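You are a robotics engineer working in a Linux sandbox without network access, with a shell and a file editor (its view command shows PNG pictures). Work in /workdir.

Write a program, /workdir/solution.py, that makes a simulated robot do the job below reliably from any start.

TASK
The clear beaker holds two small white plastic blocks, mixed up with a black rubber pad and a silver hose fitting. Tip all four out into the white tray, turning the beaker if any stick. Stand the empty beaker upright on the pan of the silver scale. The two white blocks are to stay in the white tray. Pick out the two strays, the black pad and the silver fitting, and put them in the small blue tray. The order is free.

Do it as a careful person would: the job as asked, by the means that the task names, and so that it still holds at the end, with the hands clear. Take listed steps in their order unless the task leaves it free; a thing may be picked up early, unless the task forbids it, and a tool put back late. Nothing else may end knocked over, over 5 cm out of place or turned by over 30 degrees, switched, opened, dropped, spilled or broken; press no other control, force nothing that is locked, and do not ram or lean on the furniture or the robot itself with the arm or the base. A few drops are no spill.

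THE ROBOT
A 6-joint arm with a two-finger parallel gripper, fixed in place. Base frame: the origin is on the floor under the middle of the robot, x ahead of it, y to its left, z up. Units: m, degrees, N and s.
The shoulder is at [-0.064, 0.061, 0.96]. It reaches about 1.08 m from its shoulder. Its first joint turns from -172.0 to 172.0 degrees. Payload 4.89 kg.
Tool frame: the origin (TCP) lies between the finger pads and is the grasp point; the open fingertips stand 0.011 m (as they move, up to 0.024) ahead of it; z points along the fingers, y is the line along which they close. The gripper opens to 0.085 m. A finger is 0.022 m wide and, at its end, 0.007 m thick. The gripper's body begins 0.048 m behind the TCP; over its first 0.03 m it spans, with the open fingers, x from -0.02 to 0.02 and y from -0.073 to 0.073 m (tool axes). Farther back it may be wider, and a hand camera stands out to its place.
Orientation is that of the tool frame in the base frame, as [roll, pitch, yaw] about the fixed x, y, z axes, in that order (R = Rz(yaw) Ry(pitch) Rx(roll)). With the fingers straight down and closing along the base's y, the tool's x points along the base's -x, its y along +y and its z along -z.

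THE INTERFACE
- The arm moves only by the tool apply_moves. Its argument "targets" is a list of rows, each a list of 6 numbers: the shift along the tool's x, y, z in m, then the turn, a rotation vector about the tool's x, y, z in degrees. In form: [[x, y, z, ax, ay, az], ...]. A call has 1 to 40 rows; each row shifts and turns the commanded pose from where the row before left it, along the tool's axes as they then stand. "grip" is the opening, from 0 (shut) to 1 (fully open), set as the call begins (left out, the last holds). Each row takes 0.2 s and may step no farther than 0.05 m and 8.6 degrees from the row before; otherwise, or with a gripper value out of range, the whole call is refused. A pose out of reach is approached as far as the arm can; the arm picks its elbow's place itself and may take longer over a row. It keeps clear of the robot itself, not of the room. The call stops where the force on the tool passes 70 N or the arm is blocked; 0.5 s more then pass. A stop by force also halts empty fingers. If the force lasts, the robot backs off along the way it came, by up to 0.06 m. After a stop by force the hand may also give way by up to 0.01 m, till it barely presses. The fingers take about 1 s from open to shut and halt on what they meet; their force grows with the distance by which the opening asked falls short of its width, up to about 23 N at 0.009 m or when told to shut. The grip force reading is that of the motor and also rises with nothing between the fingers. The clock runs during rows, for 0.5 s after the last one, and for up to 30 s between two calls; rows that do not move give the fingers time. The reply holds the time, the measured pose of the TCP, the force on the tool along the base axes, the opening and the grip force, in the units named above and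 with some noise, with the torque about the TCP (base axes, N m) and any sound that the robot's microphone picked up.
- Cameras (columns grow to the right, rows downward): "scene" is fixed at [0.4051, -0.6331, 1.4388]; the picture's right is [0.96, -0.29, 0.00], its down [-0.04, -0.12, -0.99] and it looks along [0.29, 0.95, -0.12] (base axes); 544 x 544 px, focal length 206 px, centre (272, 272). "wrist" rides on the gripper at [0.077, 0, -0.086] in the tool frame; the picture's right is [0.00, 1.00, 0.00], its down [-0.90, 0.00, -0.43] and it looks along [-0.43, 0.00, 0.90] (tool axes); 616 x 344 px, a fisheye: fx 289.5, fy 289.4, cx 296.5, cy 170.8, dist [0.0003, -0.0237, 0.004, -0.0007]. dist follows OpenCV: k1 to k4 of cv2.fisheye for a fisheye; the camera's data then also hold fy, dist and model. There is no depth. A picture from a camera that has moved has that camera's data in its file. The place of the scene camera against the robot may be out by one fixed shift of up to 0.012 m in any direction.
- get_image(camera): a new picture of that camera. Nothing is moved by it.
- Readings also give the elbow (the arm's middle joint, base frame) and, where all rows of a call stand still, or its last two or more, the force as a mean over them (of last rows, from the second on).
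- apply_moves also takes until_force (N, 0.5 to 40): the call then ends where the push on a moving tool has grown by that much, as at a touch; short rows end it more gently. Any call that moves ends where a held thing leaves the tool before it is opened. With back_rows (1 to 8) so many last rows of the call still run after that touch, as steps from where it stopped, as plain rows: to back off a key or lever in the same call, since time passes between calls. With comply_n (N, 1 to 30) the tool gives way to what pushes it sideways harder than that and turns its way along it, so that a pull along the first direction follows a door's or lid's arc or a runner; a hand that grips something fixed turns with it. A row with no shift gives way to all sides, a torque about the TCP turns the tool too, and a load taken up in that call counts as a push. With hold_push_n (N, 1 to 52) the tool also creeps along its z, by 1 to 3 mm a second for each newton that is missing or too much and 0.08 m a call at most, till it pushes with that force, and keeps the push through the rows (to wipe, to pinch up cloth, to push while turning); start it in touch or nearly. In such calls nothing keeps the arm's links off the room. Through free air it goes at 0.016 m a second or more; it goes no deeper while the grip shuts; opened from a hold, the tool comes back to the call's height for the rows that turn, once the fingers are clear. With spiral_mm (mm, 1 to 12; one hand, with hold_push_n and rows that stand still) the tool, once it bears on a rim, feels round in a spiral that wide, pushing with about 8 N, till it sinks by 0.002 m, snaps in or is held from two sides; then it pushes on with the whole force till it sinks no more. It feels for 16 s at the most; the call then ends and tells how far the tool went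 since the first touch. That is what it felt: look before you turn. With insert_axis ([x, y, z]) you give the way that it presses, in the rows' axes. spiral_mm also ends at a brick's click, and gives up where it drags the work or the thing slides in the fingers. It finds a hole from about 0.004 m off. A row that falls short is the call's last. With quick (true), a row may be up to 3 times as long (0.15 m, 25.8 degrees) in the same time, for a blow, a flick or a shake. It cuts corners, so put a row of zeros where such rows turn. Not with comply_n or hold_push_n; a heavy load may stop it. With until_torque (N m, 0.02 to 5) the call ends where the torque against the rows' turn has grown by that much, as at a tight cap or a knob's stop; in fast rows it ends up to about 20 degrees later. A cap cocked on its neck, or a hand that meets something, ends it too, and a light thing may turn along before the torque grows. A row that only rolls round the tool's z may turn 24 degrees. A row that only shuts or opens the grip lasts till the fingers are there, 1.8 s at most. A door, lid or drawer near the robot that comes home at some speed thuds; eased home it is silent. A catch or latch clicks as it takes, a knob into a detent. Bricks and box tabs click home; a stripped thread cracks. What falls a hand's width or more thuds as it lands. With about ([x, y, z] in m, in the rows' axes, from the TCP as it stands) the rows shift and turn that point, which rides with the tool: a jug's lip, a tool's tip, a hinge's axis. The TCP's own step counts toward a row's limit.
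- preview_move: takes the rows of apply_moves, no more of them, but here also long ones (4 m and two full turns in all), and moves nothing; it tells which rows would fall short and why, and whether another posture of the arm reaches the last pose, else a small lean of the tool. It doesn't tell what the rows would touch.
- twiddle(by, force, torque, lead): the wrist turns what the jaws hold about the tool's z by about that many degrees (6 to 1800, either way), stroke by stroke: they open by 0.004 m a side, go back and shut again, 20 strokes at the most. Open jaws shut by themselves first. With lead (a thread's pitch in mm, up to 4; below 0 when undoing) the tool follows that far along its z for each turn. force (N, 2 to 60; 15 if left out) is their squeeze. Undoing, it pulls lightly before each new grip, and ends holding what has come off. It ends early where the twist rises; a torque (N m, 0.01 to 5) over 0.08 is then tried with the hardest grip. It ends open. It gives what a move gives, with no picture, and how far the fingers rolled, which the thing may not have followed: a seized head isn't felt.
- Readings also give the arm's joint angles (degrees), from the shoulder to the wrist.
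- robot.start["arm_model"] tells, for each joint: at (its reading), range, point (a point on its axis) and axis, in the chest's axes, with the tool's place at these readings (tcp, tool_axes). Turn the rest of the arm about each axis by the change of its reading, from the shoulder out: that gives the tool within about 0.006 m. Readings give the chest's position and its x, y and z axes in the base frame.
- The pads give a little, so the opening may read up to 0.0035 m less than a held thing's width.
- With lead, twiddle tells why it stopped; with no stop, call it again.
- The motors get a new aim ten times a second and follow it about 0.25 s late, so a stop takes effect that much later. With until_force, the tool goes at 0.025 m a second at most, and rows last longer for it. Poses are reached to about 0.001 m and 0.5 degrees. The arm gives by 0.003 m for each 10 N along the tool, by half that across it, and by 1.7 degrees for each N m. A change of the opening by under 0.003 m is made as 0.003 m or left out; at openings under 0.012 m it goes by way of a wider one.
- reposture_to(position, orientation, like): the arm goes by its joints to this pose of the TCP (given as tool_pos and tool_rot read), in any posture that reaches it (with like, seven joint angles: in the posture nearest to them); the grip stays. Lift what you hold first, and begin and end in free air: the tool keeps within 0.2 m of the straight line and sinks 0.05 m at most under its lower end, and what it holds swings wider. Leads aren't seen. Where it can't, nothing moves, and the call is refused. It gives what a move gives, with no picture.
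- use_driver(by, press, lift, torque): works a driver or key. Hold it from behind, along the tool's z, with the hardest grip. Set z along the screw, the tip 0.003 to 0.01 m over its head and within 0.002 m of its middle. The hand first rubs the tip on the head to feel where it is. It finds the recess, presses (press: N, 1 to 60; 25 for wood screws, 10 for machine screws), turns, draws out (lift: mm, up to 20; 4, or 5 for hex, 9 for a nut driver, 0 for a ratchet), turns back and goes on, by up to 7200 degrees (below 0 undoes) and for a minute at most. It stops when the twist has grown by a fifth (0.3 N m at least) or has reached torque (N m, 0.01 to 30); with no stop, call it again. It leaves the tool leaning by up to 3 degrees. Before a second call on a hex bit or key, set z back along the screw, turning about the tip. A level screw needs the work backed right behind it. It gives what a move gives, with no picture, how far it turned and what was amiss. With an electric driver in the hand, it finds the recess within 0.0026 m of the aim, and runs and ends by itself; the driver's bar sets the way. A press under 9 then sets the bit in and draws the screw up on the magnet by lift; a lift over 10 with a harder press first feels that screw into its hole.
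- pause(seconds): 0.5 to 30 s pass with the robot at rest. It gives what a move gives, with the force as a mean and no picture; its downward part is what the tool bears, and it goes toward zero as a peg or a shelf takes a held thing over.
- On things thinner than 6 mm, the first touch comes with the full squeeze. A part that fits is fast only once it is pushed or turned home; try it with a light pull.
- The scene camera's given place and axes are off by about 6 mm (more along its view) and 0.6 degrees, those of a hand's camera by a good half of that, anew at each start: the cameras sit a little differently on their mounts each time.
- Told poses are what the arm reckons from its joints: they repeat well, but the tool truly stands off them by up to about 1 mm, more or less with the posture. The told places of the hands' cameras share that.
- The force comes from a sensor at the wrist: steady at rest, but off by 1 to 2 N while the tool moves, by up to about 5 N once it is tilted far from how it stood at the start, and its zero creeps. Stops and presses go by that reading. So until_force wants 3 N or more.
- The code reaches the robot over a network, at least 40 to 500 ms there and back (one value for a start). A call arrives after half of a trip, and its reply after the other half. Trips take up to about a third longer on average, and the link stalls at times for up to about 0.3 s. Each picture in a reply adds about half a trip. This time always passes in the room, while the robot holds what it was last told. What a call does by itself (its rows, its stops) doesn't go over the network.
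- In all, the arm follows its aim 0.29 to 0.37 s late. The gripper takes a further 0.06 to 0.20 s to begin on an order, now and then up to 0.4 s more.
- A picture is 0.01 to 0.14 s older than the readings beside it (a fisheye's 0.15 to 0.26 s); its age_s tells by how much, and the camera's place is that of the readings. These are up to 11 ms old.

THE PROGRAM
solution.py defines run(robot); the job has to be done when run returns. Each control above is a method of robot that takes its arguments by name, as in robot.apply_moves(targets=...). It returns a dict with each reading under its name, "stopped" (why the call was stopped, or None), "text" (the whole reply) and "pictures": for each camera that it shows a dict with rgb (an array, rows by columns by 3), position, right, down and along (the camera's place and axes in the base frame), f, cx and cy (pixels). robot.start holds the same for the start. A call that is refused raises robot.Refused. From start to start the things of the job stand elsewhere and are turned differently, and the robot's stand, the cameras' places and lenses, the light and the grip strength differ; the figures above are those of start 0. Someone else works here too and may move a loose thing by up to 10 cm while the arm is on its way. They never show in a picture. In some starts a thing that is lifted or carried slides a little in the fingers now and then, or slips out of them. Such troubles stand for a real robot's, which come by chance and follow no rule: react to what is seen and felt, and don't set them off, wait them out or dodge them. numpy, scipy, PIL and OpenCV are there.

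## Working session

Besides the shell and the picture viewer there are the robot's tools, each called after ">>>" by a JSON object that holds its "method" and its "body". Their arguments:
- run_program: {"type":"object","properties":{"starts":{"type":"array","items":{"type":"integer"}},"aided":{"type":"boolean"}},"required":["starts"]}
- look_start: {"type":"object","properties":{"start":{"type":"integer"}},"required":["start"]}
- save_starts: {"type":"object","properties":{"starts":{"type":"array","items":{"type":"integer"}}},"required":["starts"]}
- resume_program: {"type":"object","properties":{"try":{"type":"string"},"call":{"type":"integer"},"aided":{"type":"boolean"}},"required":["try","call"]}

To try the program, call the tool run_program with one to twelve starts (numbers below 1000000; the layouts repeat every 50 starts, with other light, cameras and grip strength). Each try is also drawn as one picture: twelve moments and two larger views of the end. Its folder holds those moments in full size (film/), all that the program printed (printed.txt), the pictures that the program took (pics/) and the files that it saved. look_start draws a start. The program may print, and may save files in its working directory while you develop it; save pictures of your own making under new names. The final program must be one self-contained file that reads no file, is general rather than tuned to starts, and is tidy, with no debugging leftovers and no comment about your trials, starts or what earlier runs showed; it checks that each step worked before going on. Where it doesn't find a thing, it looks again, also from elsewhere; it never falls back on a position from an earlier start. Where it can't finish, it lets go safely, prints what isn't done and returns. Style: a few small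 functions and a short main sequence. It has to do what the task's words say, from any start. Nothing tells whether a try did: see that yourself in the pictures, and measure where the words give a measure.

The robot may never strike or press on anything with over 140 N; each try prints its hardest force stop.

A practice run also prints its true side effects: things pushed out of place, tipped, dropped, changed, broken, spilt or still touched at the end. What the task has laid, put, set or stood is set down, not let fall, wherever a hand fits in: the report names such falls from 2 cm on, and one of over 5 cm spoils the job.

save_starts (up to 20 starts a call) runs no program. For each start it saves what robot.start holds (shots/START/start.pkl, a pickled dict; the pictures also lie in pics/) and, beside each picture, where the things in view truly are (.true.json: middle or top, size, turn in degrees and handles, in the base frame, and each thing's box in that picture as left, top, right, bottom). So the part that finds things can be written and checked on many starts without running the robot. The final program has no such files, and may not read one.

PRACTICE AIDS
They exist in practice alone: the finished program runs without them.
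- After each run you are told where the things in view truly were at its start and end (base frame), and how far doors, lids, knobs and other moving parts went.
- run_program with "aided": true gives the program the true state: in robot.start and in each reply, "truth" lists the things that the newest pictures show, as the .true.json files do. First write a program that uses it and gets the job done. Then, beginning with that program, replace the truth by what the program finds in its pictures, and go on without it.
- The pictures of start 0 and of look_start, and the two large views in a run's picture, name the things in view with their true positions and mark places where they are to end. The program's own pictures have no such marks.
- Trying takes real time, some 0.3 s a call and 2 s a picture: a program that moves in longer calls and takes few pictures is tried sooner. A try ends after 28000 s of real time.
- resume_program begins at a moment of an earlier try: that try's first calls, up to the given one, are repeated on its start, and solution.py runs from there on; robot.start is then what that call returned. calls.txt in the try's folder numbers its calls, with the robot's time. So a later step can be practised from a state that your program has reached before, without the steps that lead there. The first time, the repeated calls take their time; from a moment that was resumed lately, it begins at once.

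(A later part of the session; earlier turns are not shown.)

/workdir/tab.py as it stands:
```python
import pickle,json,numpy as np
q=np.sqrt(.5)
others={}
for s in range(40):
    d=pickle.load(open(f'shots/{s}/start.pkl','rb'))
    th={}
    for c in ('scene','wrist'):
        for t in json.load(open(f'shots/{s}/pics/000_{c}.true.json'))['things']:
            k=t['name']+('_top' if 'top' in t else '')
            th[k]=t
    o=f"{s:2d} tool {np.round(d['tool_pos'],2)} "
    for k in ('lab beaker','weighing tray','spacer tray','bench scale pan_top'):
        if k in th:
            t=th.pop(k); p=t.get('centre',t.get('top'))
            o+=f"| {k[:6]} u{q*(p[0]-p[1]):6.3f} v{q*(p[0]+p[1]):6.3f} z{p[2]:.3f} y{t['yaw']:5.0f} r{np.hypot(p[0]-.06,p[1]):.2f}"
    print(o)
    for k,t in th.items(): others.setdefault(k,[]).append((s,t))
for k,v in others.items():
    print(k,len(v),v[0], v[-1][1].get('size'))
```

View /workdir/tmp/a.jpg

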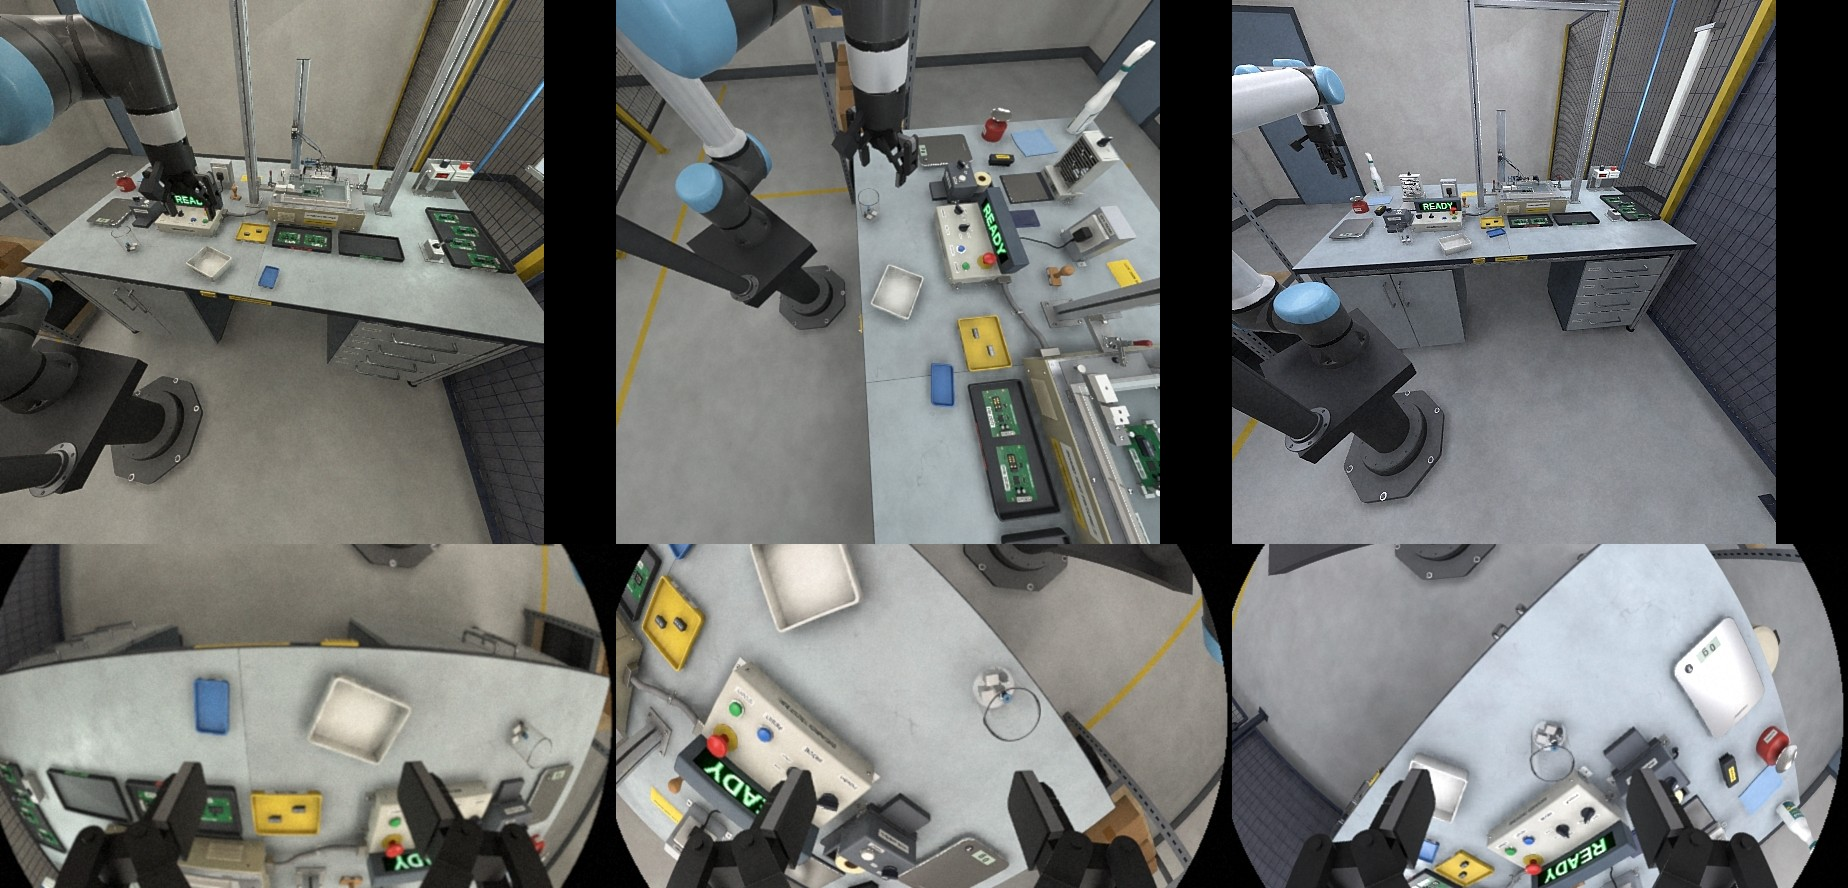

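```bash
cd /workdir
cat > kin.py <<'E'
import numpy as np
from scipy.spatial.transform import Rotation as Rot
def fk(m,q):
    p=np.array(m['tcp']);R=np.array(m['tool_axes']).T
    pts=[np.array(x) for x in m['point']]
    for i in range(6,-1,-1):
        a=np.array(m['axis'][i])
        if np.linalg.norm(a)<.5: continue
        r=Rot.from_rotvec(a*np.radians(q[i]-m['at'][i])).as_matrix()
        c=np.array(m['point'][i])
        p=c+r@(p-c);R=r@R
        for j in range(i+1,7): pts[j]=c+r@(pts[j]-c)
    return p,R,pts
if __name__=='__main__':
    import pickle
    np.set_printoptions(precision=4,suppress=True)
    m=pickle.load(open('shots/0/start.pkl','rb'))['arm_model']
    for q in ([0,0,0,90,90,90,0],[0,0,0,0,0,0,0],[0,0,0,90,90,0,0],[0,0,0,90,120,90,0],[0,0,0,90,90,90,30],[0,20,0,90,90,90,0],[0,0,0,110,90,90,0]):
        p,R,pts=fk(m,q);print(q,p,'x',R[:,0],'z',R[:,2]);print('   ',*pts[1:])
E
python3 kin.py
```

```text
[0, 0, 0, 90, 90, 90, 0] [0.5521 0.134  0.1829] x [-1.     -0.0001  0.    ] z [-0.     -0.0001 -1.    ]
    [0.06  0.138 0.   ] [0.06  0.138 0.   ] [0.06   0.007  0.4251] [0.452 0.007 0.425] [0.452 0.134 0.425] [0.552  0.134  0.3249]
[0, 0, 0, 0, 0, 0, 0] [0.1601 0.3761 0.8171] x [-1.      0.      0.0001] z [ 0.      1.     -0.0002]
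    [0.06  0.138 0.   ] [0.06  0.138 0.   ] [0.06   0.007  0.4251] [0.06   0.007  0.8171] [0.06   0.134  0.8171] [0.16   0.2341 0.8171]
[0, 0, 0, 90, 90, 0, 0] [0.5521 0.3761 0.425 ] x [-1.      0.      0.0001] z [ 0.      1.     -0.0002]
    [0.06  0.138 0.   ] [0.06  0.138 0.   ] [0.06   0.007  0.4251] [0.452 0.007 0.425] [0.452 0.134 0.425] [0.552  0.2341 0.425 ]
[0, 0, 0, 90, 120, 90, 0] [0.6597 0.134  0.2654] x [-0.8661 -0.0001 -0.4999] z [ 0.4999 -0.0001 -0.8661]
    [0.06  0.138 0.   ] [0.06  0.138 0.   ] [0.06   0.007  0.4251] [0.452 0.007 0.425] [0.452 0.134 0.425] [0.5886 0.134  0.3883]
[0, 0, 0, 90, 90, 90, 30] [0.5521 0.134  0.1829] x [-0.8661  0.4999  0.    ] z [-0.     -0.0001 -1.    ]
    [0.06  0.138 0.   ] [0.06  0.138 0.   ] [0.06   0.007  0.4251] [0.452 0.007 0.425] [0.452 0.134 0.425] [0.552  0.134  0.3249]
[0, 20, 0, 90, 90, 90, 0] [0.585  0.134  0.0036] x [-0.9397 -0.0001  0.342 ] z [-0.342  -0.0001 -0.9397]
    [0.06  0.138 0.   ] [0.06  0.138 0.   ] [0.2053 0.007  0.3994] [0.5737 0.007  0.2653] [0.5737 0.134  0.2653] [0.6335 0.134  0.1371]
[0, 0, 0, 110, 90, 90, 0] [0.4396 0.134  0.0292] x [-0.9397 -0.0001  0.342 ] z [-0.342  -0.0001 -0.9397]
    [0.06  0.138 0.   ] [0.06  0.138 0.   ] [0.06   0.007  0.4251] [0.4284 0.007  0.2909] [0.4283 0.134  0.291 ] [0.4881 0.134  0.1627]
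```

```bash
cd /workdir; cat > base.py <<'E'
import numpy as np, cv2, pickle
from scipy.spatial.transform import Rotation as Rot, Slerp
np.set_printoptions(precision=4,suppress=True,linewidth=150)
UP=np.array([0,0,1.])
SH=np.array([.06,0,.96])
def turn(axis,deg): return Rot.from_rotvec(np.asarray(axis,float)*np.radians(deg)).as_matrix()
def heading(deg): return np.array([np.cos(np.radians(deg)),np.sin(np.radians(deg)),0])
DOWN=np.diag([-1.,1,-1])
def axes(az,lean=0,roll=0):
    "tool leaning toward az by lean; camera behind/below for roll 0"
    return turn(UP,az)@turn([0,1,0],-lean)@DOWN@turn(UP,roll)
def joints(p,R):
    z=R[:,2];w=p-.242*z-SH
    rho=np.hypot(w[0],w[1])
    q1=np.arctan2(w[1],w[0])-np.arcsin(min(.134/rho,1))
    er=np.array([np.cos(q1),np.sin(q1),0]);et=np.cross(UP,er)
    n=np.cross(z,et);n/=np.linalg.norm(n)
    j=w-.1*n;r,h=j@er,j[2]
    c=(r*r+h*h-.425**2-.392**2)/(2*.425*.392)
    q3=np.arccos(np.clip(c,-1,1))
    q2=np.arctan2(r,h)-np.arctan2(.392*np.sin(q3),.425+.392*np.cos(q3))
    q4=q2+q3+np.arctan2(n[2],n@er)
    q5=np.arccos(z@et)
    q6=np.arctan2(np.cross(-n,R[:,0])@z,-n@R[:,0])
    return np.degrees([q1,q2,q3,q4,q5,q6]),SH+j
class Arm:
    def __init__(s,robot):
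        s.robot=robot;s.take(robot.start);s.n=0
    def take(s,r):
        s.r=r;s.p=np.array(r['tool_pos']);s.R=Rot.from_euler('xyz',r['tool_rot'],degrees=True).as_matrix();return r
    def rows(s,poses,step=.045,ang=8):
        p,R=s.p,s.R;out=[]
        for P,Q in poses:
            rv=Rot.from_matrix(R.T@Q).as_rotvec(degrees=True)
            n=int(max(np.linalg.norm(P-p)/step,np.linalg.norm(rv)/ang))+1
            d=(P-p)/n
            for i in range(n):
                out.append([*(R.T@d),*(rv/n)]);R=R@Rot.from_rotvec(rv/n,degrees=True).as_matrix()
            p=P
        return [[float(x) for x in r] for r in out]
    def go(s,*poses,step=.045,ang=8,**kw):
        rows=s.rows(poses,step,ang)
        for i in range(0,len(rows),40):
            r=s.take(s.robot.apply_moves(targets=rows[i:i+40],**kw))
            if r['stopped']: print('STOP',r['stopped']);break
        return r
    def grip(s,g):
        return s.take(s.robot.apply_moves(targets=[[0]*6],grip=g))
    def look(s,tag,cam='wrist'):
        r=s.robot.get_image(camera=cam)
        s.n+=1
        return r
E
cat > exp1.py <<'E'
def T(r,name,top=False):
    return [t for t in r['truth'] if t['name']==name and ('top' in t)==top]
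def show(r):
    for t in r.get('truth',[]):
        if t['name'] in('lab beaker','guide block','spare clamp pad','hose fitting'): print('    ',t['name'],t['centre'],t['yaw'],t['tilt'])
def run(robot):
    a=Arm(robot);st=robot.start
    print(type(st['truth']),st['truth'])
    B=np.array(T(st,'lab beaker')[0]['centre']);W=np.array(T(st,'weighing tray')[0]['centre']);S=np.array(T(st,'bench scale pan',True)[0]['top'])
    az=lambda p:np.degrees(np.arctan2(p[1],p[0]-.06))
    R=axes(az(B)-15)
    r=a.go((B+[0,0,.2]-.0*heading(az(B)),R));print(r['text'],r.keys(),r['pictures'].keys())
    r=a.look('top');print(r['text'],r.keys());show(r)
    phi=32
    R=axes(az(B)-25,90-phi)
    G=np.array([B[0],B[1],.862])-.004*heading(az(B)-25)
    print(joints(G,R),joints(G-.08*R[:,2],R))
    a.go((G-.08*R[:,2]+[0,0,.1],R),(G-.08*R[:,2],R));a.look('pre');a.look('pre','scene')
    r=a.go((G,R),step=.02);print(r['text']);a.look('at')
    r=a.grip(0);print(r['text']);a.look('shut')
    r=a.go((G+[0,0,.06],R));print(r['text']);show(a.look('lift'));a.look('','scene')
    r=a.take(robot.pause(seconds=1));print(r['text'])
    # beaker frame -> tool
    top=np.array([B[0],B[1],.895])
    lip=top+.035*heading(az(B)-25)
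    lipT=R.T@(lip-G)
    e=az(W)-105
    def pose(th,z,e=e):
        Q=axes(e,90-phi-th)
        return np.array([W[0],W[1],z])-.015*heading(e)-Q@lipT,Q
    a.go(pose(0,.96,az(W)-25),pose(58,.91,az(W)-25),pose(58,.91),pose(80,.87));show(a.look('t'))
    for th,z in ((90,.85),(95,.845),(100,.84),(105,.835),(110,.83),(115,.83),(120,.83),(125,.83),(130,.83),(135,.835)):
        print(th,joints(*pose(th,z)))
        r=a.go(pose(th,z),ang=3);print(r['joint angles'],r['ft_force'],r['width'],[l for l in r['text'].split('\n') if 'sound' in l]);show(a.look('t'))
    a.look('','scene')
    a.go(pose(125,.87),pose(58,.93));show(a.look('t'))
    a.go(pose(58,.93,az(W)-25),pose(0,.97,az(W)-25))
    Q=axes(az(S)-15,90-phi);P=S+[0,0,.062]-.004*heading(az(S)-15)
    a.go((P+[0,0,.05],Q));a.look('')
    a.go((P+[0,0,.01],Q))
    r=a.go((P-[0,0,.01],Q),until_force=4,step=.003);print(r['text'],P)
    r=a.grip(1);a.go((a.p-.08*Q[:,2],Q),(a.p-.08*Q[:,2]+[0,0,.15],Q))
    R=axes(az(W)-10)
    for h,off in ((.2,.0),(.12,.0),(.07,0)):
        a.go((W+[0,0,h]+off*heading(az(W)),R));show(a.look(''))
E
cat base.py exp1.py > solution.py
```

```text
(no output)
```

>>> {"method": "run_program", "body": {"starts": [1], "aided": true}}

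```text
start 1: the program ran to its end; ended at 62 s after 51 calls; force stops 0; side effects: none; picture: runs/004_start1/film.png
truly, at the start (base frame, m): lab beaker middle [0.501, 0.339, 0.847], turned 27.0 degrees; weighing tray middle [0.757, 0.081, 0.817], turned 31.0 degrees; bench scale pan top [0.616, 0.555, 0.818], turned -45.0 degrees; guide block middle [0.494, 0.329, 0.809], turned 27.0 degrees; weighing tray top [0.757, 0.081, 0.804], turned 31.0 degrees; spacer tray middle [0.939, -0.082, 0.807], turned -98.0 degrees
truly, at the end (base frame, m): lab beaker middle [0.611, 0.556, 0.865], turned 51.0 degrees; weighing tray middle [0.756, 0.08, 0.817], turned 31.0 degrees; bench scale pan top [0.616, 0.555, 0.818], turned -45.0 degrees; guide block middle [0.743, 0.088, 0.809], turned -159.0 degrees; weighing tray top [0.756, 0.08, 0.804], turned 31.0 degrees; guide block middle [0.755, 0.108, 0.809], turned -41.0 degrees; spare clamp pad middle [0.754, 0.059, 0.809], turned -79.0 degrees; spacer tray middle [0.939, -0.082, 0.807], turned -98.0 degrees; hose fitting middle [0.772, 0.073, 0.811], turned 29.0 degrees; mode dial middle [0.849, 0.255, 0.864], turned to 0.0 degrees (shut 0.0, open 120.0); tester power switch middle [0.8, 0.303, 0.864], turned to 60.0 degrees (shut 0.0, open 60.0); emergency stop button middle [0.965, 0.194, 0.878], slid to 0.0 (shut 0.0, open 0.008); print button middle [0.743, 0.4, 0.89], slid to -0.0 (shut 0.0, open 0.004); relay tray middle [1.089, 0.0, 0.809], turned 135.0 degrees; printer switch middle [0.708, 0.446, 0.895], turned to 60.0 degrees (shut 0.0, open 60.0); label roll middle [0.79, 0.486, 0.833], turned 135.0 degrees
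truly, parts that move: bench scale tare button slides from 0 (shut) to 2 (open) mm: -0 at the start, -0 to -0 on the way, -0 at the end; printer switch turns from 0 (shut) to 60 (open) degrees: 60 at the start, 60 to 60 on the way, 60 at the end; print button slides from 0 (shut) to 4 (open) mm: -0 at the start, -0 to -0 on the way, -0 at the end; tester power switch turns from 0 (shut) to 60 (open) degrees: 60 at the start, 60 to 60 on the way, 60 at the end; mode dial turns from 0 (shut) to 120 (open) degrees: 0 at the start, 0 to 0 on the way, 0 at the end; reset button slides from 0 (shut) to 4 (open) mm: -0 at the start, -0 to -0 on the way, -0 at the end; start button slides from 0 (shut) to 4 (open) mm: -0 at the start, -0 to -0 on the way, -0 at the end; emergency stop button slides from 0 (shut) to 8 (open) mm: 0 at the start, 0 to 0 on the way, 0 at the end
5, 109.3, 30.1, 65.5] [-0.1, -0.3, -1.4] 0.0675 []
     lab beaker [0.763, 0.119, 0.884] 54.0 120
     guide block [0.743, 0.088, 0.809] -159.0 180
125 (array([-21.5841,  41.2718,  89.6135, 102.584 ,  26.3452,  58.999 ]), array([ 0.6456, -0.0875,  1.0228]))
[-21.6, 41.2, 0.0, 89.7, 102.7, 26.4, 59.3] [-0.1, -0.4, -1.7] 0.0675 []
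     lab beaker [0.762, 0.114, 0.886] 57.0 125
     guide block [0.743, 0.088, 0.809] -159.0 180
130 (array([-22.5756,  42.7544,  88.0048,  93.6989,  22.7828,  50.6786]), array([ 0.652 , -0.101 ,  1.0161]))
[-22.7, 42.7, 0.0, 88.2, 93.8, 22.7, 50.9] [0.1, -0.7, -1.7] 0.0675 []
     lab beaker [0.761, 0.109, 0.888] 60.0 130
     guide block [0.743, 0.088, 0.809] -159.0 180
135 (array([-23.4166,  44.2852,  85.1828,  81.1173,  19.785 ,  39.9253]), array([ 0.6633, -0.1152,  1.0151]))
[-23.4, 44.2, 0.0, 85.4, 81.8, 19.6, 40.4] [1.1, -0.8, -2.3] 0.0675 []
     lab beaker [0.761, 0.105, 0.894] 61.0 135
     guide block [0.743, 0.088, 0.809] -159.0 180
     lab beaker [0.766, 0.152, 0.935] -73.0 56
STOP stopped in row 6: the force on the tool changed by as much as was asked; the commanded pose now lies on the row's line, as far along as the tool got
t: 51.9
tool_pos: [0.6132, 0.5527, 0.8825]
tool_rot: [-179.9, 58.0, -150.1]
ft_force: [1.4, -1.0, -0.6]
torque: [0.2, -0.03, 0.29]
width: 0.0675
finger_force: 31.0
joint angles: [37.0, 45.9, 0.0, 101.3, 205.0, 96.1, 3.8]
elbow: [0.3001, 0.1902, 1.256]
joints allow a turn about the tool's z of: [170.0, -170.0]
chest position: [0.0001, -0.0, 0.9599]
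chest axes: [[1.0, 0.0, 0.0], [0.0, 1.0, 0.0], [0.0, 0.0, 1.0]]
stopped in row 6: the force on the tool changed by as much as was asked; the commanded pose now lies on the row's line, as far along as the tool got [0.6125 0.553  0.88  ]
     lab beaker [0.611, 0.556, 0.865] 51.0 0
     guide block [0.743, 0.088, 0.809] -159.0 180
     guide block [0.755, 0.108, 0.809] -41.0 0
     spare clamp pad [0.754, 0.059, 0.809] -79.0 102
     hose fitting [0.772, 0.073, 0.811] 29.0 90
     lab beaker [0.611, 0.556, 0.865] 51.0 0
     guide block [0.743, 0.088, 0.809] -159.0 180
     guide block [0.755, 0.108, 0.809] -41.0 0
     spare clamp pad [0.754, 0.059, 0.809] -79.0 102
     hose fitting [0.772, 0.073, 0.811] 29.0 90
     lab beaker [0.611, 0.556, 0.865] 51.0 0
     guide block [0.743, 0.088, 0.809] -159.0 180
     guide block [0.755, 0.108, 0.809] -41.0 0
     spare clamp pad [0.754, 0.059, 0.809] -79.0 102
     hose fitting [0.772, 0.073, 0.811] 29.0 90
```

```bash
cd /workdir; cut -c1-260 runs/004_start1/printed.txt | head -130; ls runs/004_start1 runs/004_start1/pics | head -60; head -20 runs/004_start1/calls.txt | cut -c1-200
```

```text
<class 'list'> [{'name': 'lab beaker', 'centre': [0.501, 0.339, 0.847], 'size': [0.075, 0.071, 0.095], 'yaw': 27.0, 'tilt': 0, 'foot_top_z': [0.8, 0.895]}, {'name': 'weighing tray', 'centre': [0.757, 0.081, 0.817], 'size': [0.14, 0.12, 0.035], 'yaw': 31.0, 'ti
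t: 3.3
tool_pos: [0.5006, 0.3397, 1.0467]
tool_rot: [179.8, -0.1, -157.6]
ft_force: [-0.1, 0.0, -0.3]
torque: [0.0, -0.02, 0.0]
width: 0.0851
finger_force: 0.0
joint angles: [23.6, 8.0, 0.0, 95.6, 103.5, 89.8, 1.2]
elbow: [0.111, 0.0302, 1.3811]
joints allow a turn about the tool's z of: [170.0, -170.0]
chest position: [0.0001, -0.0, 0.9599]
chest axes: [[1.0, 0.0001, 0.0], [-0.0001, 1.0, 0.0], [0.0, 0.0, 1.0]] dict_keys(['stopped', 'text', 't', 'tool_pos', 'tool_rot', 'ft_force', 'torque', 'width', 'finger_force', 'joint angles', 'elbow', "joints allow a turn about the tool's z of", 'chest positi
taken dict_keys(['stopped', 'text', 'taken', 'truth', 'pictures'])
     lab beaker [0.501, 0.339, 0.847] 27.0 0
     guide block [0.494, 0.329, 0.809] 27.0 0
     guide block [0.491, 0.353, 0.809] 27.0 0
     spare clamp pad [0.507, 0.361, 0.819] 27.0 0
     hose fitting [0.517, 0.338, 0.815] 27.0 0
(array([ 30.297 ,  37.5949, 136.7864, 231.1127, 104.9811,   9.6258]), array([0.2494, 0.2659, 0.9066])) (array([ 34.3393,  27.0289, 145.7722, 228.8626, 108.3484,  11.9607]), array([0.1844, 0.2473, 0.9497]))
t: 9.0
tool_pos: [0.4972, 0.3378, 0.8616]
tool_rot: [-179.5, 58.0, -167.3]
ft_force: [1.5, -0.1, -1.2]
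torque: [0.03, 0.0, 0.12]
width: 0.0851
finger_force: 0.0
joint angles: [30.5, 37.7, 0.0, 136.7, 231.0, 105.5, 9.7]
elbow: [0.28, 0.1382, 1.2961]
joints allow a turn about the tool's z of: [160.0, -180.0]
chest position: [0.0001, -0.0, 0.9599]
chest axes: [[1.0, 0.0, 0.0], [0.0, 1.0, 0.0], [0.0, 0.0, 1.0]]
t: 11.6
tool_pos: [0.4975, 0.3372, 0.8619]
tool_rot: [-179.5, 58.0, -167.3]
ft_force: [1.0, -0.4, -1.8]
mean force: [1.05, -0.04, -1.48]
torque: [0.06, -0.12, 0.12]
width: 0.0675
finger_force: 32.5
joint angles: [30.3, 37.7, 0.0, 136.7, 231.1, 105.3, 9.6]
elbow: [0.2808, 0.1369, 1.2961]
joints allow a turn about the tool's z of: [160.0, -180.0]
chest position: [0.0001, -0.0, 0.9599]
chest axes: [[1.0, 0.0, 0.0], [0.0, 1.0, 0.0], [0.0, 0.0, 1.0]]
t: 13.1
tool_pos: [0.497, 0.3382, 0.9211]
tool_rot: [179.6, 57.8, -167.5]
ft_force: [2.3, 0.0, -3.1]
torque: [0.05, -0.01, 0.12]
width: 0.0675
finger_force: 32.5
joint angles: [30.0, 25.9, 0.0, 137.6, 220.2, 104.4, 9.5]
elbow: [0.2168, 0.099, 1.342]
joints allow a turn about the tool's z of: [160.0, -180.0]
chest position: [0.0001, -0.0, 0.9599]
chest axes: [[1.0, 0.0, 0.0], [0.0, 1.0, 0.0], [0.0, 0.0, 1.0]]
     lab beaker [0.502, 0.339, 0.907] 27.0 0
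     guide block [0.494, 0.329, 0.869] 27.0 0
t: 15.2
tool_pos: [0.4972, 0.3386, 0.9214]
tool_rot: [179.6, 57.9, -167.5]
ft_force: [1.9, -0.4, -2.6]
mean force: [1.8, -0.22, -2.71]
torque: [0.06, 0.01, 0.16]
width: 0.0675
finger_force: 32.1
joint angles: [30.1, 25.9, 0.0, 137.6, 220.2, 104.5, 9.5]
elbow: [0.2168, 0.099, 1.342]
chest position: [0.0001, -0.0, 0.9599]
chest axes: [[1.0, 0.0, 0.0], [0.0, 1.0, 0.0], [0.0, 0.0, 1.0]]
     lab beaker [0.767, 0.147, 0.897] -42.0 80
     guide block [0.755, 0.185, 0.877] -20.0 81
90 (array([-11.1407,  34.765 ,  87.9553, 120.991 ,  58.0418,  86.7354]), array([0.6472, 0.0209, 1.0972]))
[-11.2, 34.9, 0.0, 87.7, 120.5, 57.9, 86.4] [-1.1, 0.3, -1.0] 0.0675 []
     lab beaker [0.766, 0.143, 0.885] -7.0 90
     guide block [0.755, 0.183, 0.871] -7.0 91
95 (array([-12.9246,  35.3006,  88.9967, 120.8738,  53.1361,  84.3054]), array([0.645 , 0.0032, 1.086 ]))
[-13.0, 35.2, 0.0, 89.1, 120.9, 53.1, 84.3] [-0.5, -0.1, -1.2] 0.0675 []
     lab beaker [0.765, 0.139, 0.884] 11.0 95
     guide block [0.754, 0.181, 0.874] -2.0 96
100 (array([-14.6353,  36.0476,  89.8544, 120.291 ,  48.3073,  81.5979]), array([ 0.6431, -0.0138,  1.0738]))
[-14.5, 35.9, 0.0, 90.0, 120.8, 48.7, 81.9] [-0.6, -1.1, -1.6] 0.0675 []
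     lab beaker [0.765, 0.136, 0.883] 24.0 100
     guide block [0.754, 0.177, 0.876] 4.0 101
105 (array([-16.2567,  36.9969,  90.5009, 119.1284,  43.5779,  78.5203]), array([ 0.6416, -0.03  ,  1.0608]))
[-16.3, 37.1, 0.0, 90.5, 119.2, 43.5, 78.6] [-0.5, -0.9, -1.4] 0.0675 []
     lab beaker [0.765, 0.132, 0.881] 37.0 105
     guide block [0.754, 0.172, 0.877] 11.0 107
110 (array([-17.7742,  38.1366,  90.8997, 117.2252,  38.9748,  74.9448]), array([ 0.6408, -0.0455,  1.0474]))
[-17.8, 38.1, 0.0, 91.1, 117.6, 39.0, 75.2] [-0.5, -1.2, -1.4] 0.0675 []
     lab beaker [0.764, 0.128, 0.879] 44.0 110
     guide block [0.741, 0.089, 0.813] -176.0 158
115 (array([-19.175 ,  39.0189,  90.8665, 113.7852,  34.5325,  70.6909]), array([ 0.6408, -0.0601,  1.0388]))
[-19.2, 39.1, 0.0, 90.6, 113.0, 34.6, 70.2] [-0.5, -0.6, -1.3] 0.0675 []
     lab beaker [0.763, 0.124, 0.883] 51.0 115
     guide block [0.743, 0.088, 0.809] -159.0 180
120 (array([-20.448 ,  40.0558,  90.4858, 109.0624,  30.2988,  65.4993]), array([ 0.6422, -0.0741,  1.0305]))
[-20.5, 40.1, 0.0, 90.5, 109.3, 30.1, 65.5] [-0.1, -0.3, -1.4] 0.0675 []
     lab beaker [0.763, 0.119, 0.884] 54.0 120
     guide block [0.743, 0.088, 0.809] -159.0 180
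125 (array([-21.5841,  41.2718,  89.6135, 102.584 ,  26.3452,  58.999 ]), array([ 0.6456, -0.0875,  1.0228]))
[-21.6, 41.2, 0.0, 89.7, 102.7, 26.4, 59.3] [-0.1, -0.4, -1.7] 0.0675 []
     lab beaker [0.762, 0.114, 0.886] 57.0 125
     guide block [0.743, 0.088, 0.809] -159.0 180
130 (array([-22.5756,  42.7544,  88.0048,  93.6989,  22.7828,  50.6786]), array([ 0.652 , -0.101 ,  1.0161]))
[-22.7, 42.7, 0.0, 88.2, 93.8, 22.7, 50.9] [0.1, -0.7, -1.7] 0.0675 []
     lab beaker [0.761, 0.109, 0.888] 60.0 130
     guide block [0.743, 0.088, 0.809] -159.0 180
135 (array([-23.4166,  44.2852,  85.1828,  81.1173,  19.785 ,  39.9253]), array([ 0.6633, -0.1152,  1.0151]))
[-23.4, 44.2, 0.0, 85.4, 81.8, 19.6, 40.4] [1.1, -0.8, -2.3] 0.0675 []
     lab beaker [0.761, 0.105, 0.894] 61.0 135
     guide block [0.743, 0.088, 0.809] -159.0 180
     lab beaker [0.766, 0.152, 0.935] -73.0 56
STOP stopped in row 6: the force on the tool changed by as much as was asked; the commanded pose now lies on the row's line, as far along as the tool got
t: 51.9
tool_pos: [0.6132, 0.5527, 0.8825]
tool_rot: [-179.9, 58.0, -150.1]
ft_force: [1.4, -1.0, -0.6]
torque: [0.2, -0.03, 0.29]
width: 0.0675
finger_force: 31.0
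joint angles: [37.0, 45.9, 0.0, 101.3, 205.0, 96.1, 3.8]
elbow: [0.3001, 0.1902, 1.256]
joints allow a turn about the tool's z of: [170.0, -170.0]
chest position: [0.0001, -0.0, 0.9599]
chest axes: [[1.0, 0.0, 0.0], [0.0, 1.0, 0.0], [0.0, 0.0, 1.0]]
stopped in row 6: the force on the tool changed by as much as was asked; the commanded pose now lies on the row's line, as far along as the tool got [0.6125 0.553  0.88  ]
     lab beaker [0.611, 0.556, 0.865] 51.0 0
     guide block [0.743, 0.088, 0.809] -159.0 180
runs/004_start1:
calls.txt
film
film.png
pics
printed.txt
solution.py

runs/004_start1/pics:
000_scene.json
000_scene.png
000_wrist.json
000_wrist.png
002_wrist.json
002_wrist.png
005_wrist.json
005_wrist.png
006_scene.json
006_scene.png
008_wrist.json
008_wrist.png
010_wrist.json
010_wrist.png
013_wrist.json
013_wrist.png
014_scene.json
014_scene.png
018_wrist.json
018_wrist.png
020_wrist.json
020_wrist.png
022_wrist.json
022_wrist.png
024_wrist.json
024_wrist.png
027_wrist.json
027_wrist.png
029_wrist.json
029_wrist.png
031_wrist.json
031_wrist.png
034_wrist.json
034_wrist.png
036_wrist.json
036_wrist.png
038_wrist.json
038_wrist.png
040_wrist.json
040_wrist.png
041_scene.json
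041_scene.png
043_wrist.json
043_wrist.png
047_wrist.json
047_wrist.png
055_wrist.json
055_wrist.png
057_wrist.json
057_wrist.png
059_wrist.json
1 3.3 s apply_moves
2 3.6 s get_image
3 6.7 s apply_moves
4 6.8 s get_image
5 7.1 s get_image
6 9.0 s apply_moves
7 9.2 s get_image
8 11.6 s apply_moves
9 11.8 s get_image
10 13.1 s apply_moves
11 13.2 s get_image
12 13.5 s get_image
13 15.2 s pause
14 21.9 s apply_moves
15 22.1 s get_image
16 23.8 s apply_moves
17 24.0 s get_image
18 25.3 s apply_moves
19 25.4 s get_image
20 26.8 s apply_moves
```

View /workdir/runs/004_start1/film.png

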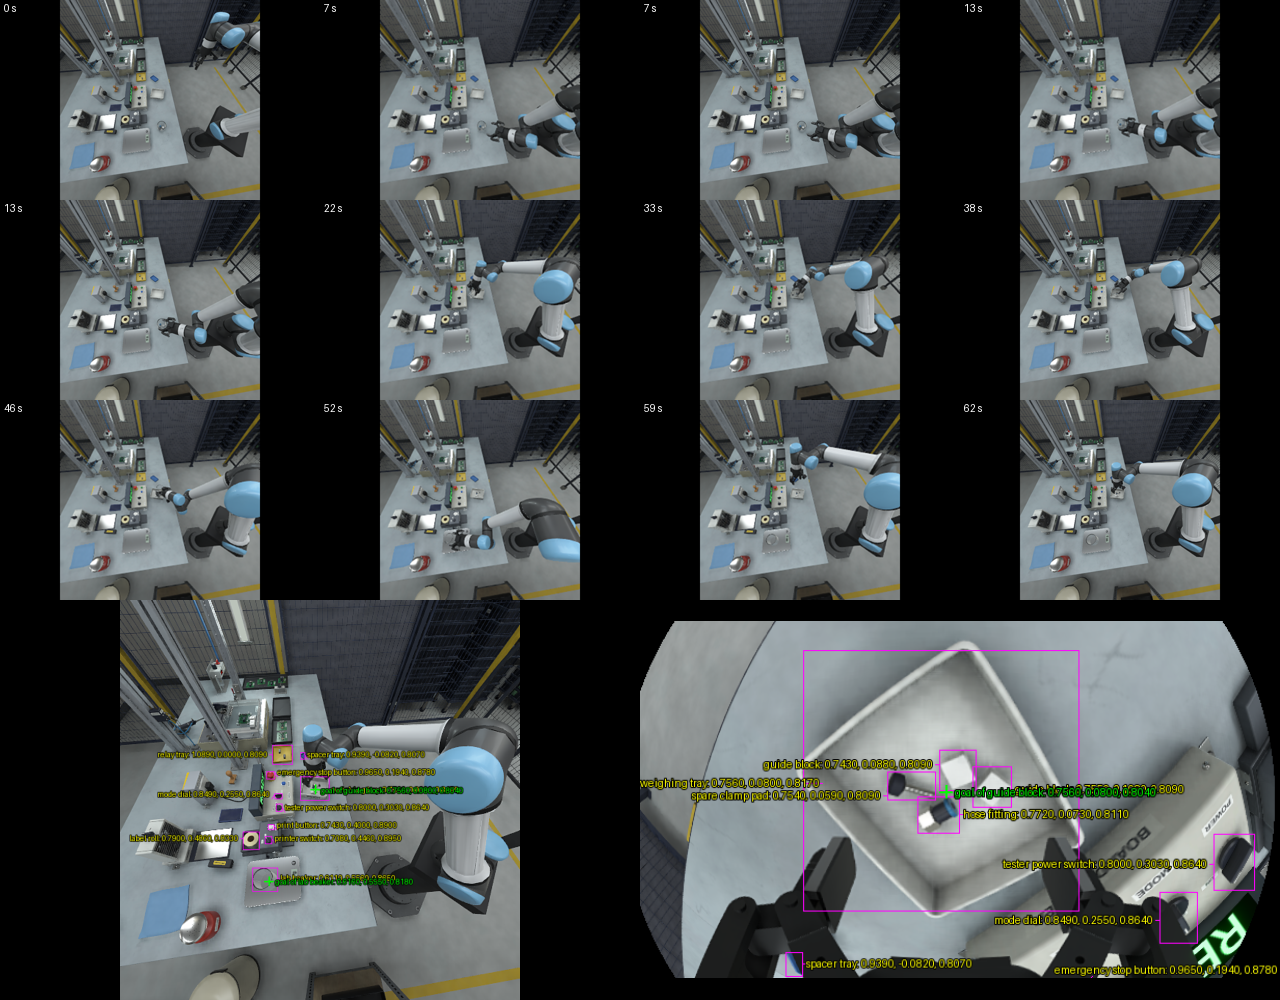

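```bash
cd /workdir; cat > sheet.py <<'E'
import sys,glob
from PIL import Image,ImageDraw
def sheet(files,out,cols=3,w=616,h=344):
    W=Image.new('RGB',(w*cols,h*((len(files)+cols-1)//cols)))
    for i,f in enumerate(files):
        im=Image.open(f).convert('RGB');im.thumbnail((w,h));ImageDraw.Draw(im).text((2,2),f.replace('runs/','').replace('pics/','')[-32:],fill=(255,255,0))
        W.paste(im,(w*(i%cols),h*(i//cols)))
    W.save(out,quality=88)
if __name__=='__main__':
    d=sys.argv[1]
    fs=[glob.glob(f'{d}/pics/{int(n):03d}_*.png')[-1] for n in sys.argv[2:]]
    sheet(fs,'tmp/a.jpg')
E
ls runs/004_start1/pics/*.png | xargs -n1 basename | tr '\n' ' '; python3 sheet.py runs/004_start1 2 5 8 13 18 24 27 29 40 43 47 59
```

```text
000_scene.png 000_wrist.png 002_wrist.png 005_wrist.png 006_scene.png 008_wrist.png 010_wrist.png 013_wrist.png 014_scene.png 018_wrist.png 020_wrist.png 022_wrist.png 024_wrist.png 027_wrist.png 029_wrist.png 031_wrist.png 034_wrist.png 036_wrist.png 038_wrist.png 040_wrist.png 041_scene.png 043_wrist.png 047_wrist.png 055_wrist.png 057_wrist.png 059_wrist.png 
```

View /workdir/tmp/a.jpg

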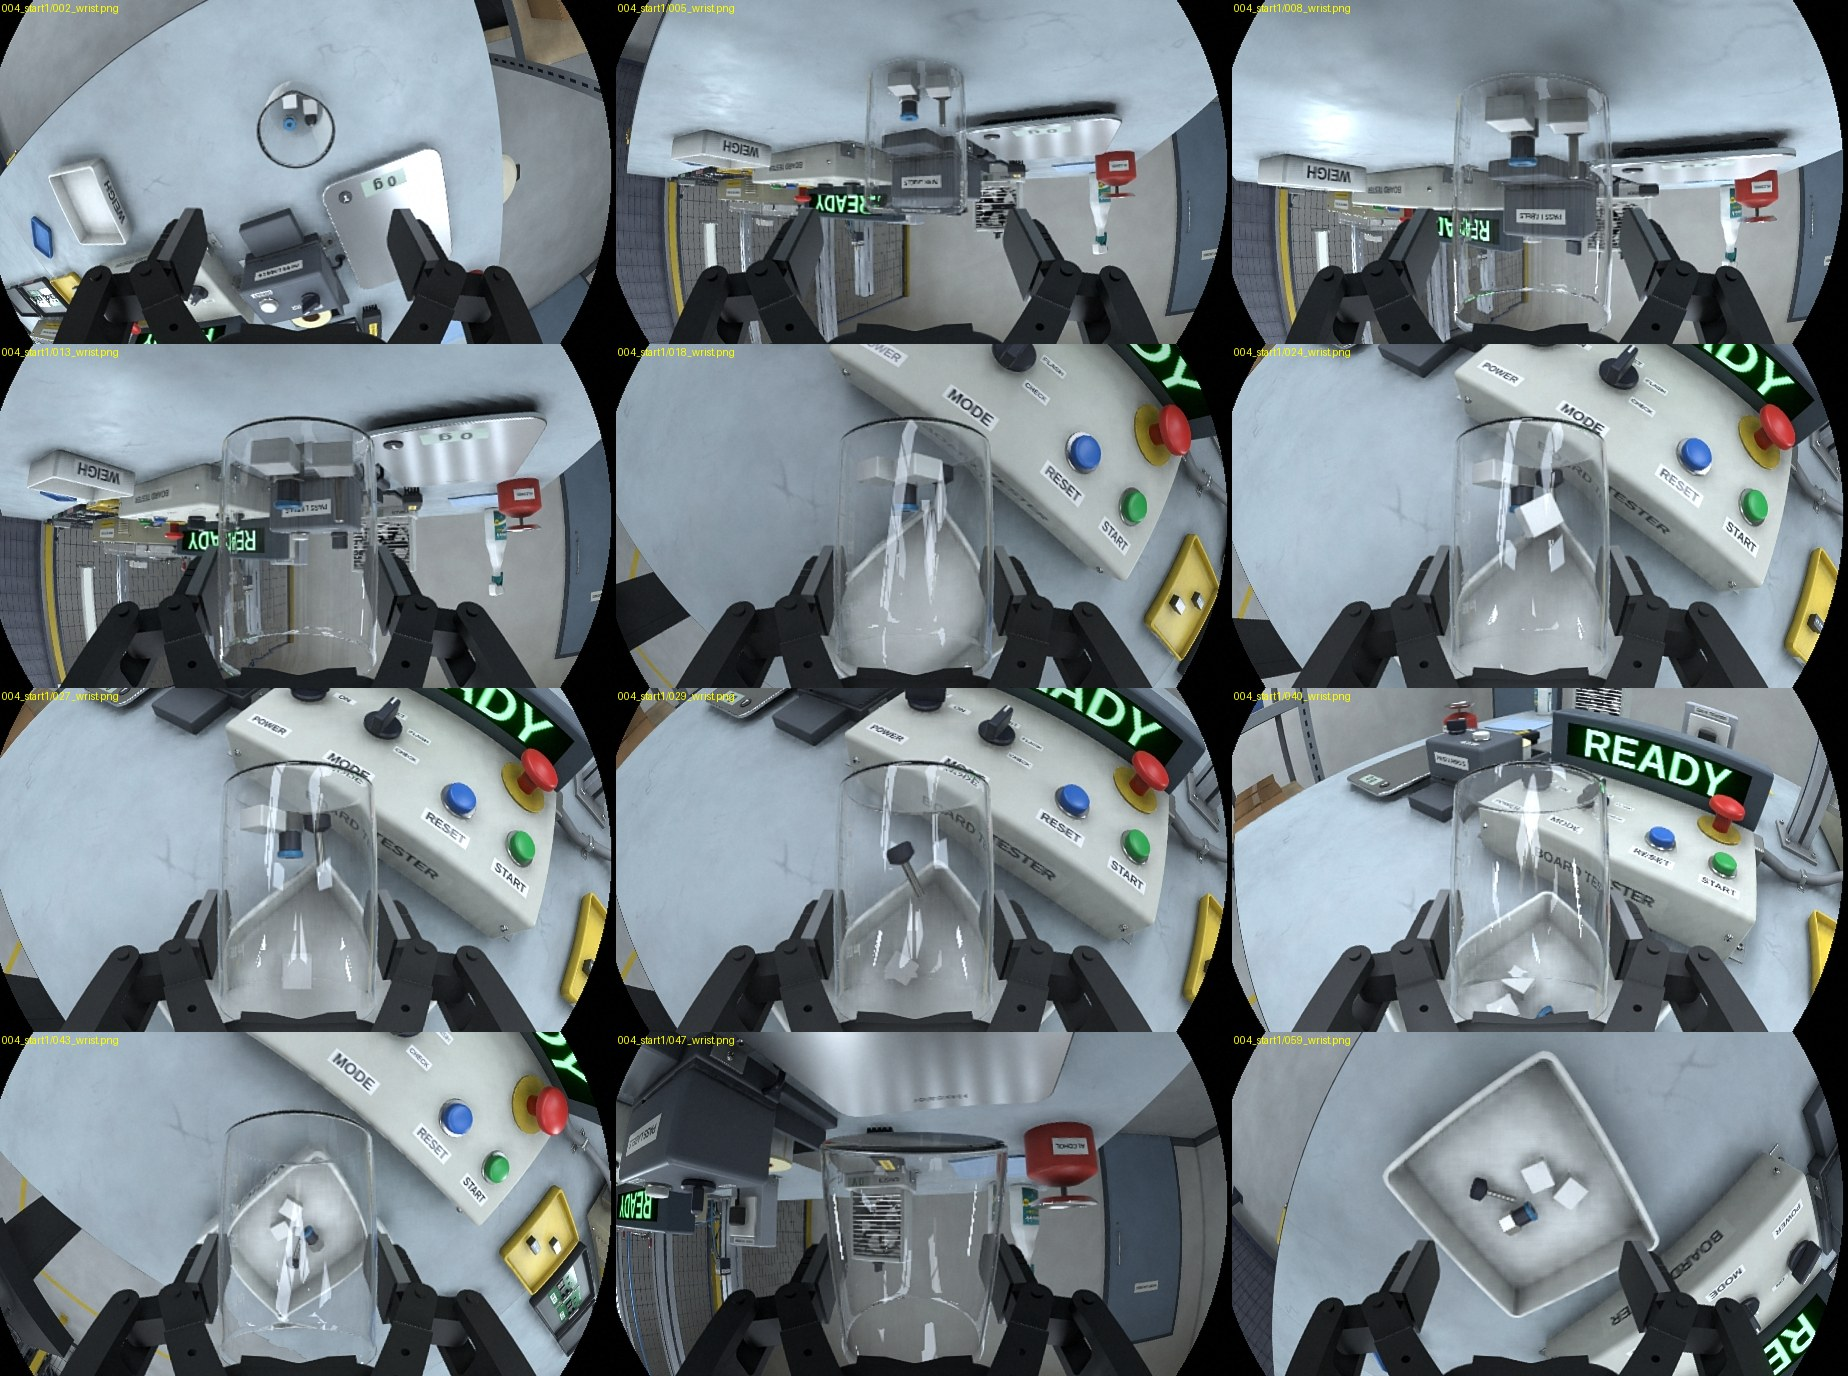

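```bash
cd /workdir; python3 -c "
from PIL import Image
W=Image.new('RGB',(1500,600))
W.paste(Image.open('runs/004_start1/pics/059_wrist.png').crop((220,100,380,228)).resize((750,600),Image.BICUBIC),(0,0))
W.paste(Image.open('runs/004_start1/pics/027_wrist.png').crop((220,80,380,208)).resize((750,600),Image.BICUBIC),(750,0))
W.save('tmp/a.jpg',quality=92)
W=Image.new('RGB',(1500,750))
W.paste(Image.open('shots/2/pics/000_scene.png').crop((130,60,290,220)).resize((750,750),Image.BICUBIC),(0,0))
W.paste(Image.open('shots/11/pics/000_scene.png').crop((190,90,350,250)).resize((750,750),Image.BICUBIC),(750,0))
W.save('tmp/b.jpg',quality=92)
"; ls runs/004_start1/film; sed -n 20,60p runs/004_start1/calls.txt | tr '\n' ';'
```

```text
00_0s.png
01_7s.png
02_7s.png
03_13s.png
04_13s.png
05_22s.png
06_33s.png
07_38s.png
08_46s.png
09_52s.png
10_59s.png
11_62s.png
20 26.8 s apply_moves;21 26.9 s get_image;22 28.2 s apply_moves;23 28.4 s get_image;24 29.8 s apply_moves;25 30.0 s get_image;26 31.4 s apply_moves;27 31.5 s get_image;28 32.9 s apply_moves;29 33.0 s get_image;30 34.4 s apply_moves;31 34.5 s get_image;32 35.9 s apply_moves;33 36.1 s get_image;34 37.4 s apply_moves;35 37.6 s get_image;36 37.9 s get_image;37 41.0 s apply_moves;38 41.2 s get_image;39 45.8 s apply_moves;40 48.8 s apply_moves;41 49.0 s get_image;42 50.1 s apply_moves;43 51.9 s apply_moves;44 53.5 s apply_moves;45 55.6 s apply_moves;46 58.6 s apply_moves;47 58.8 s get_image;48 60.1 s apply_moves;49 60.3 s get_image;50 61.6 s apply_moves;51 61.8 s get_image;
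```

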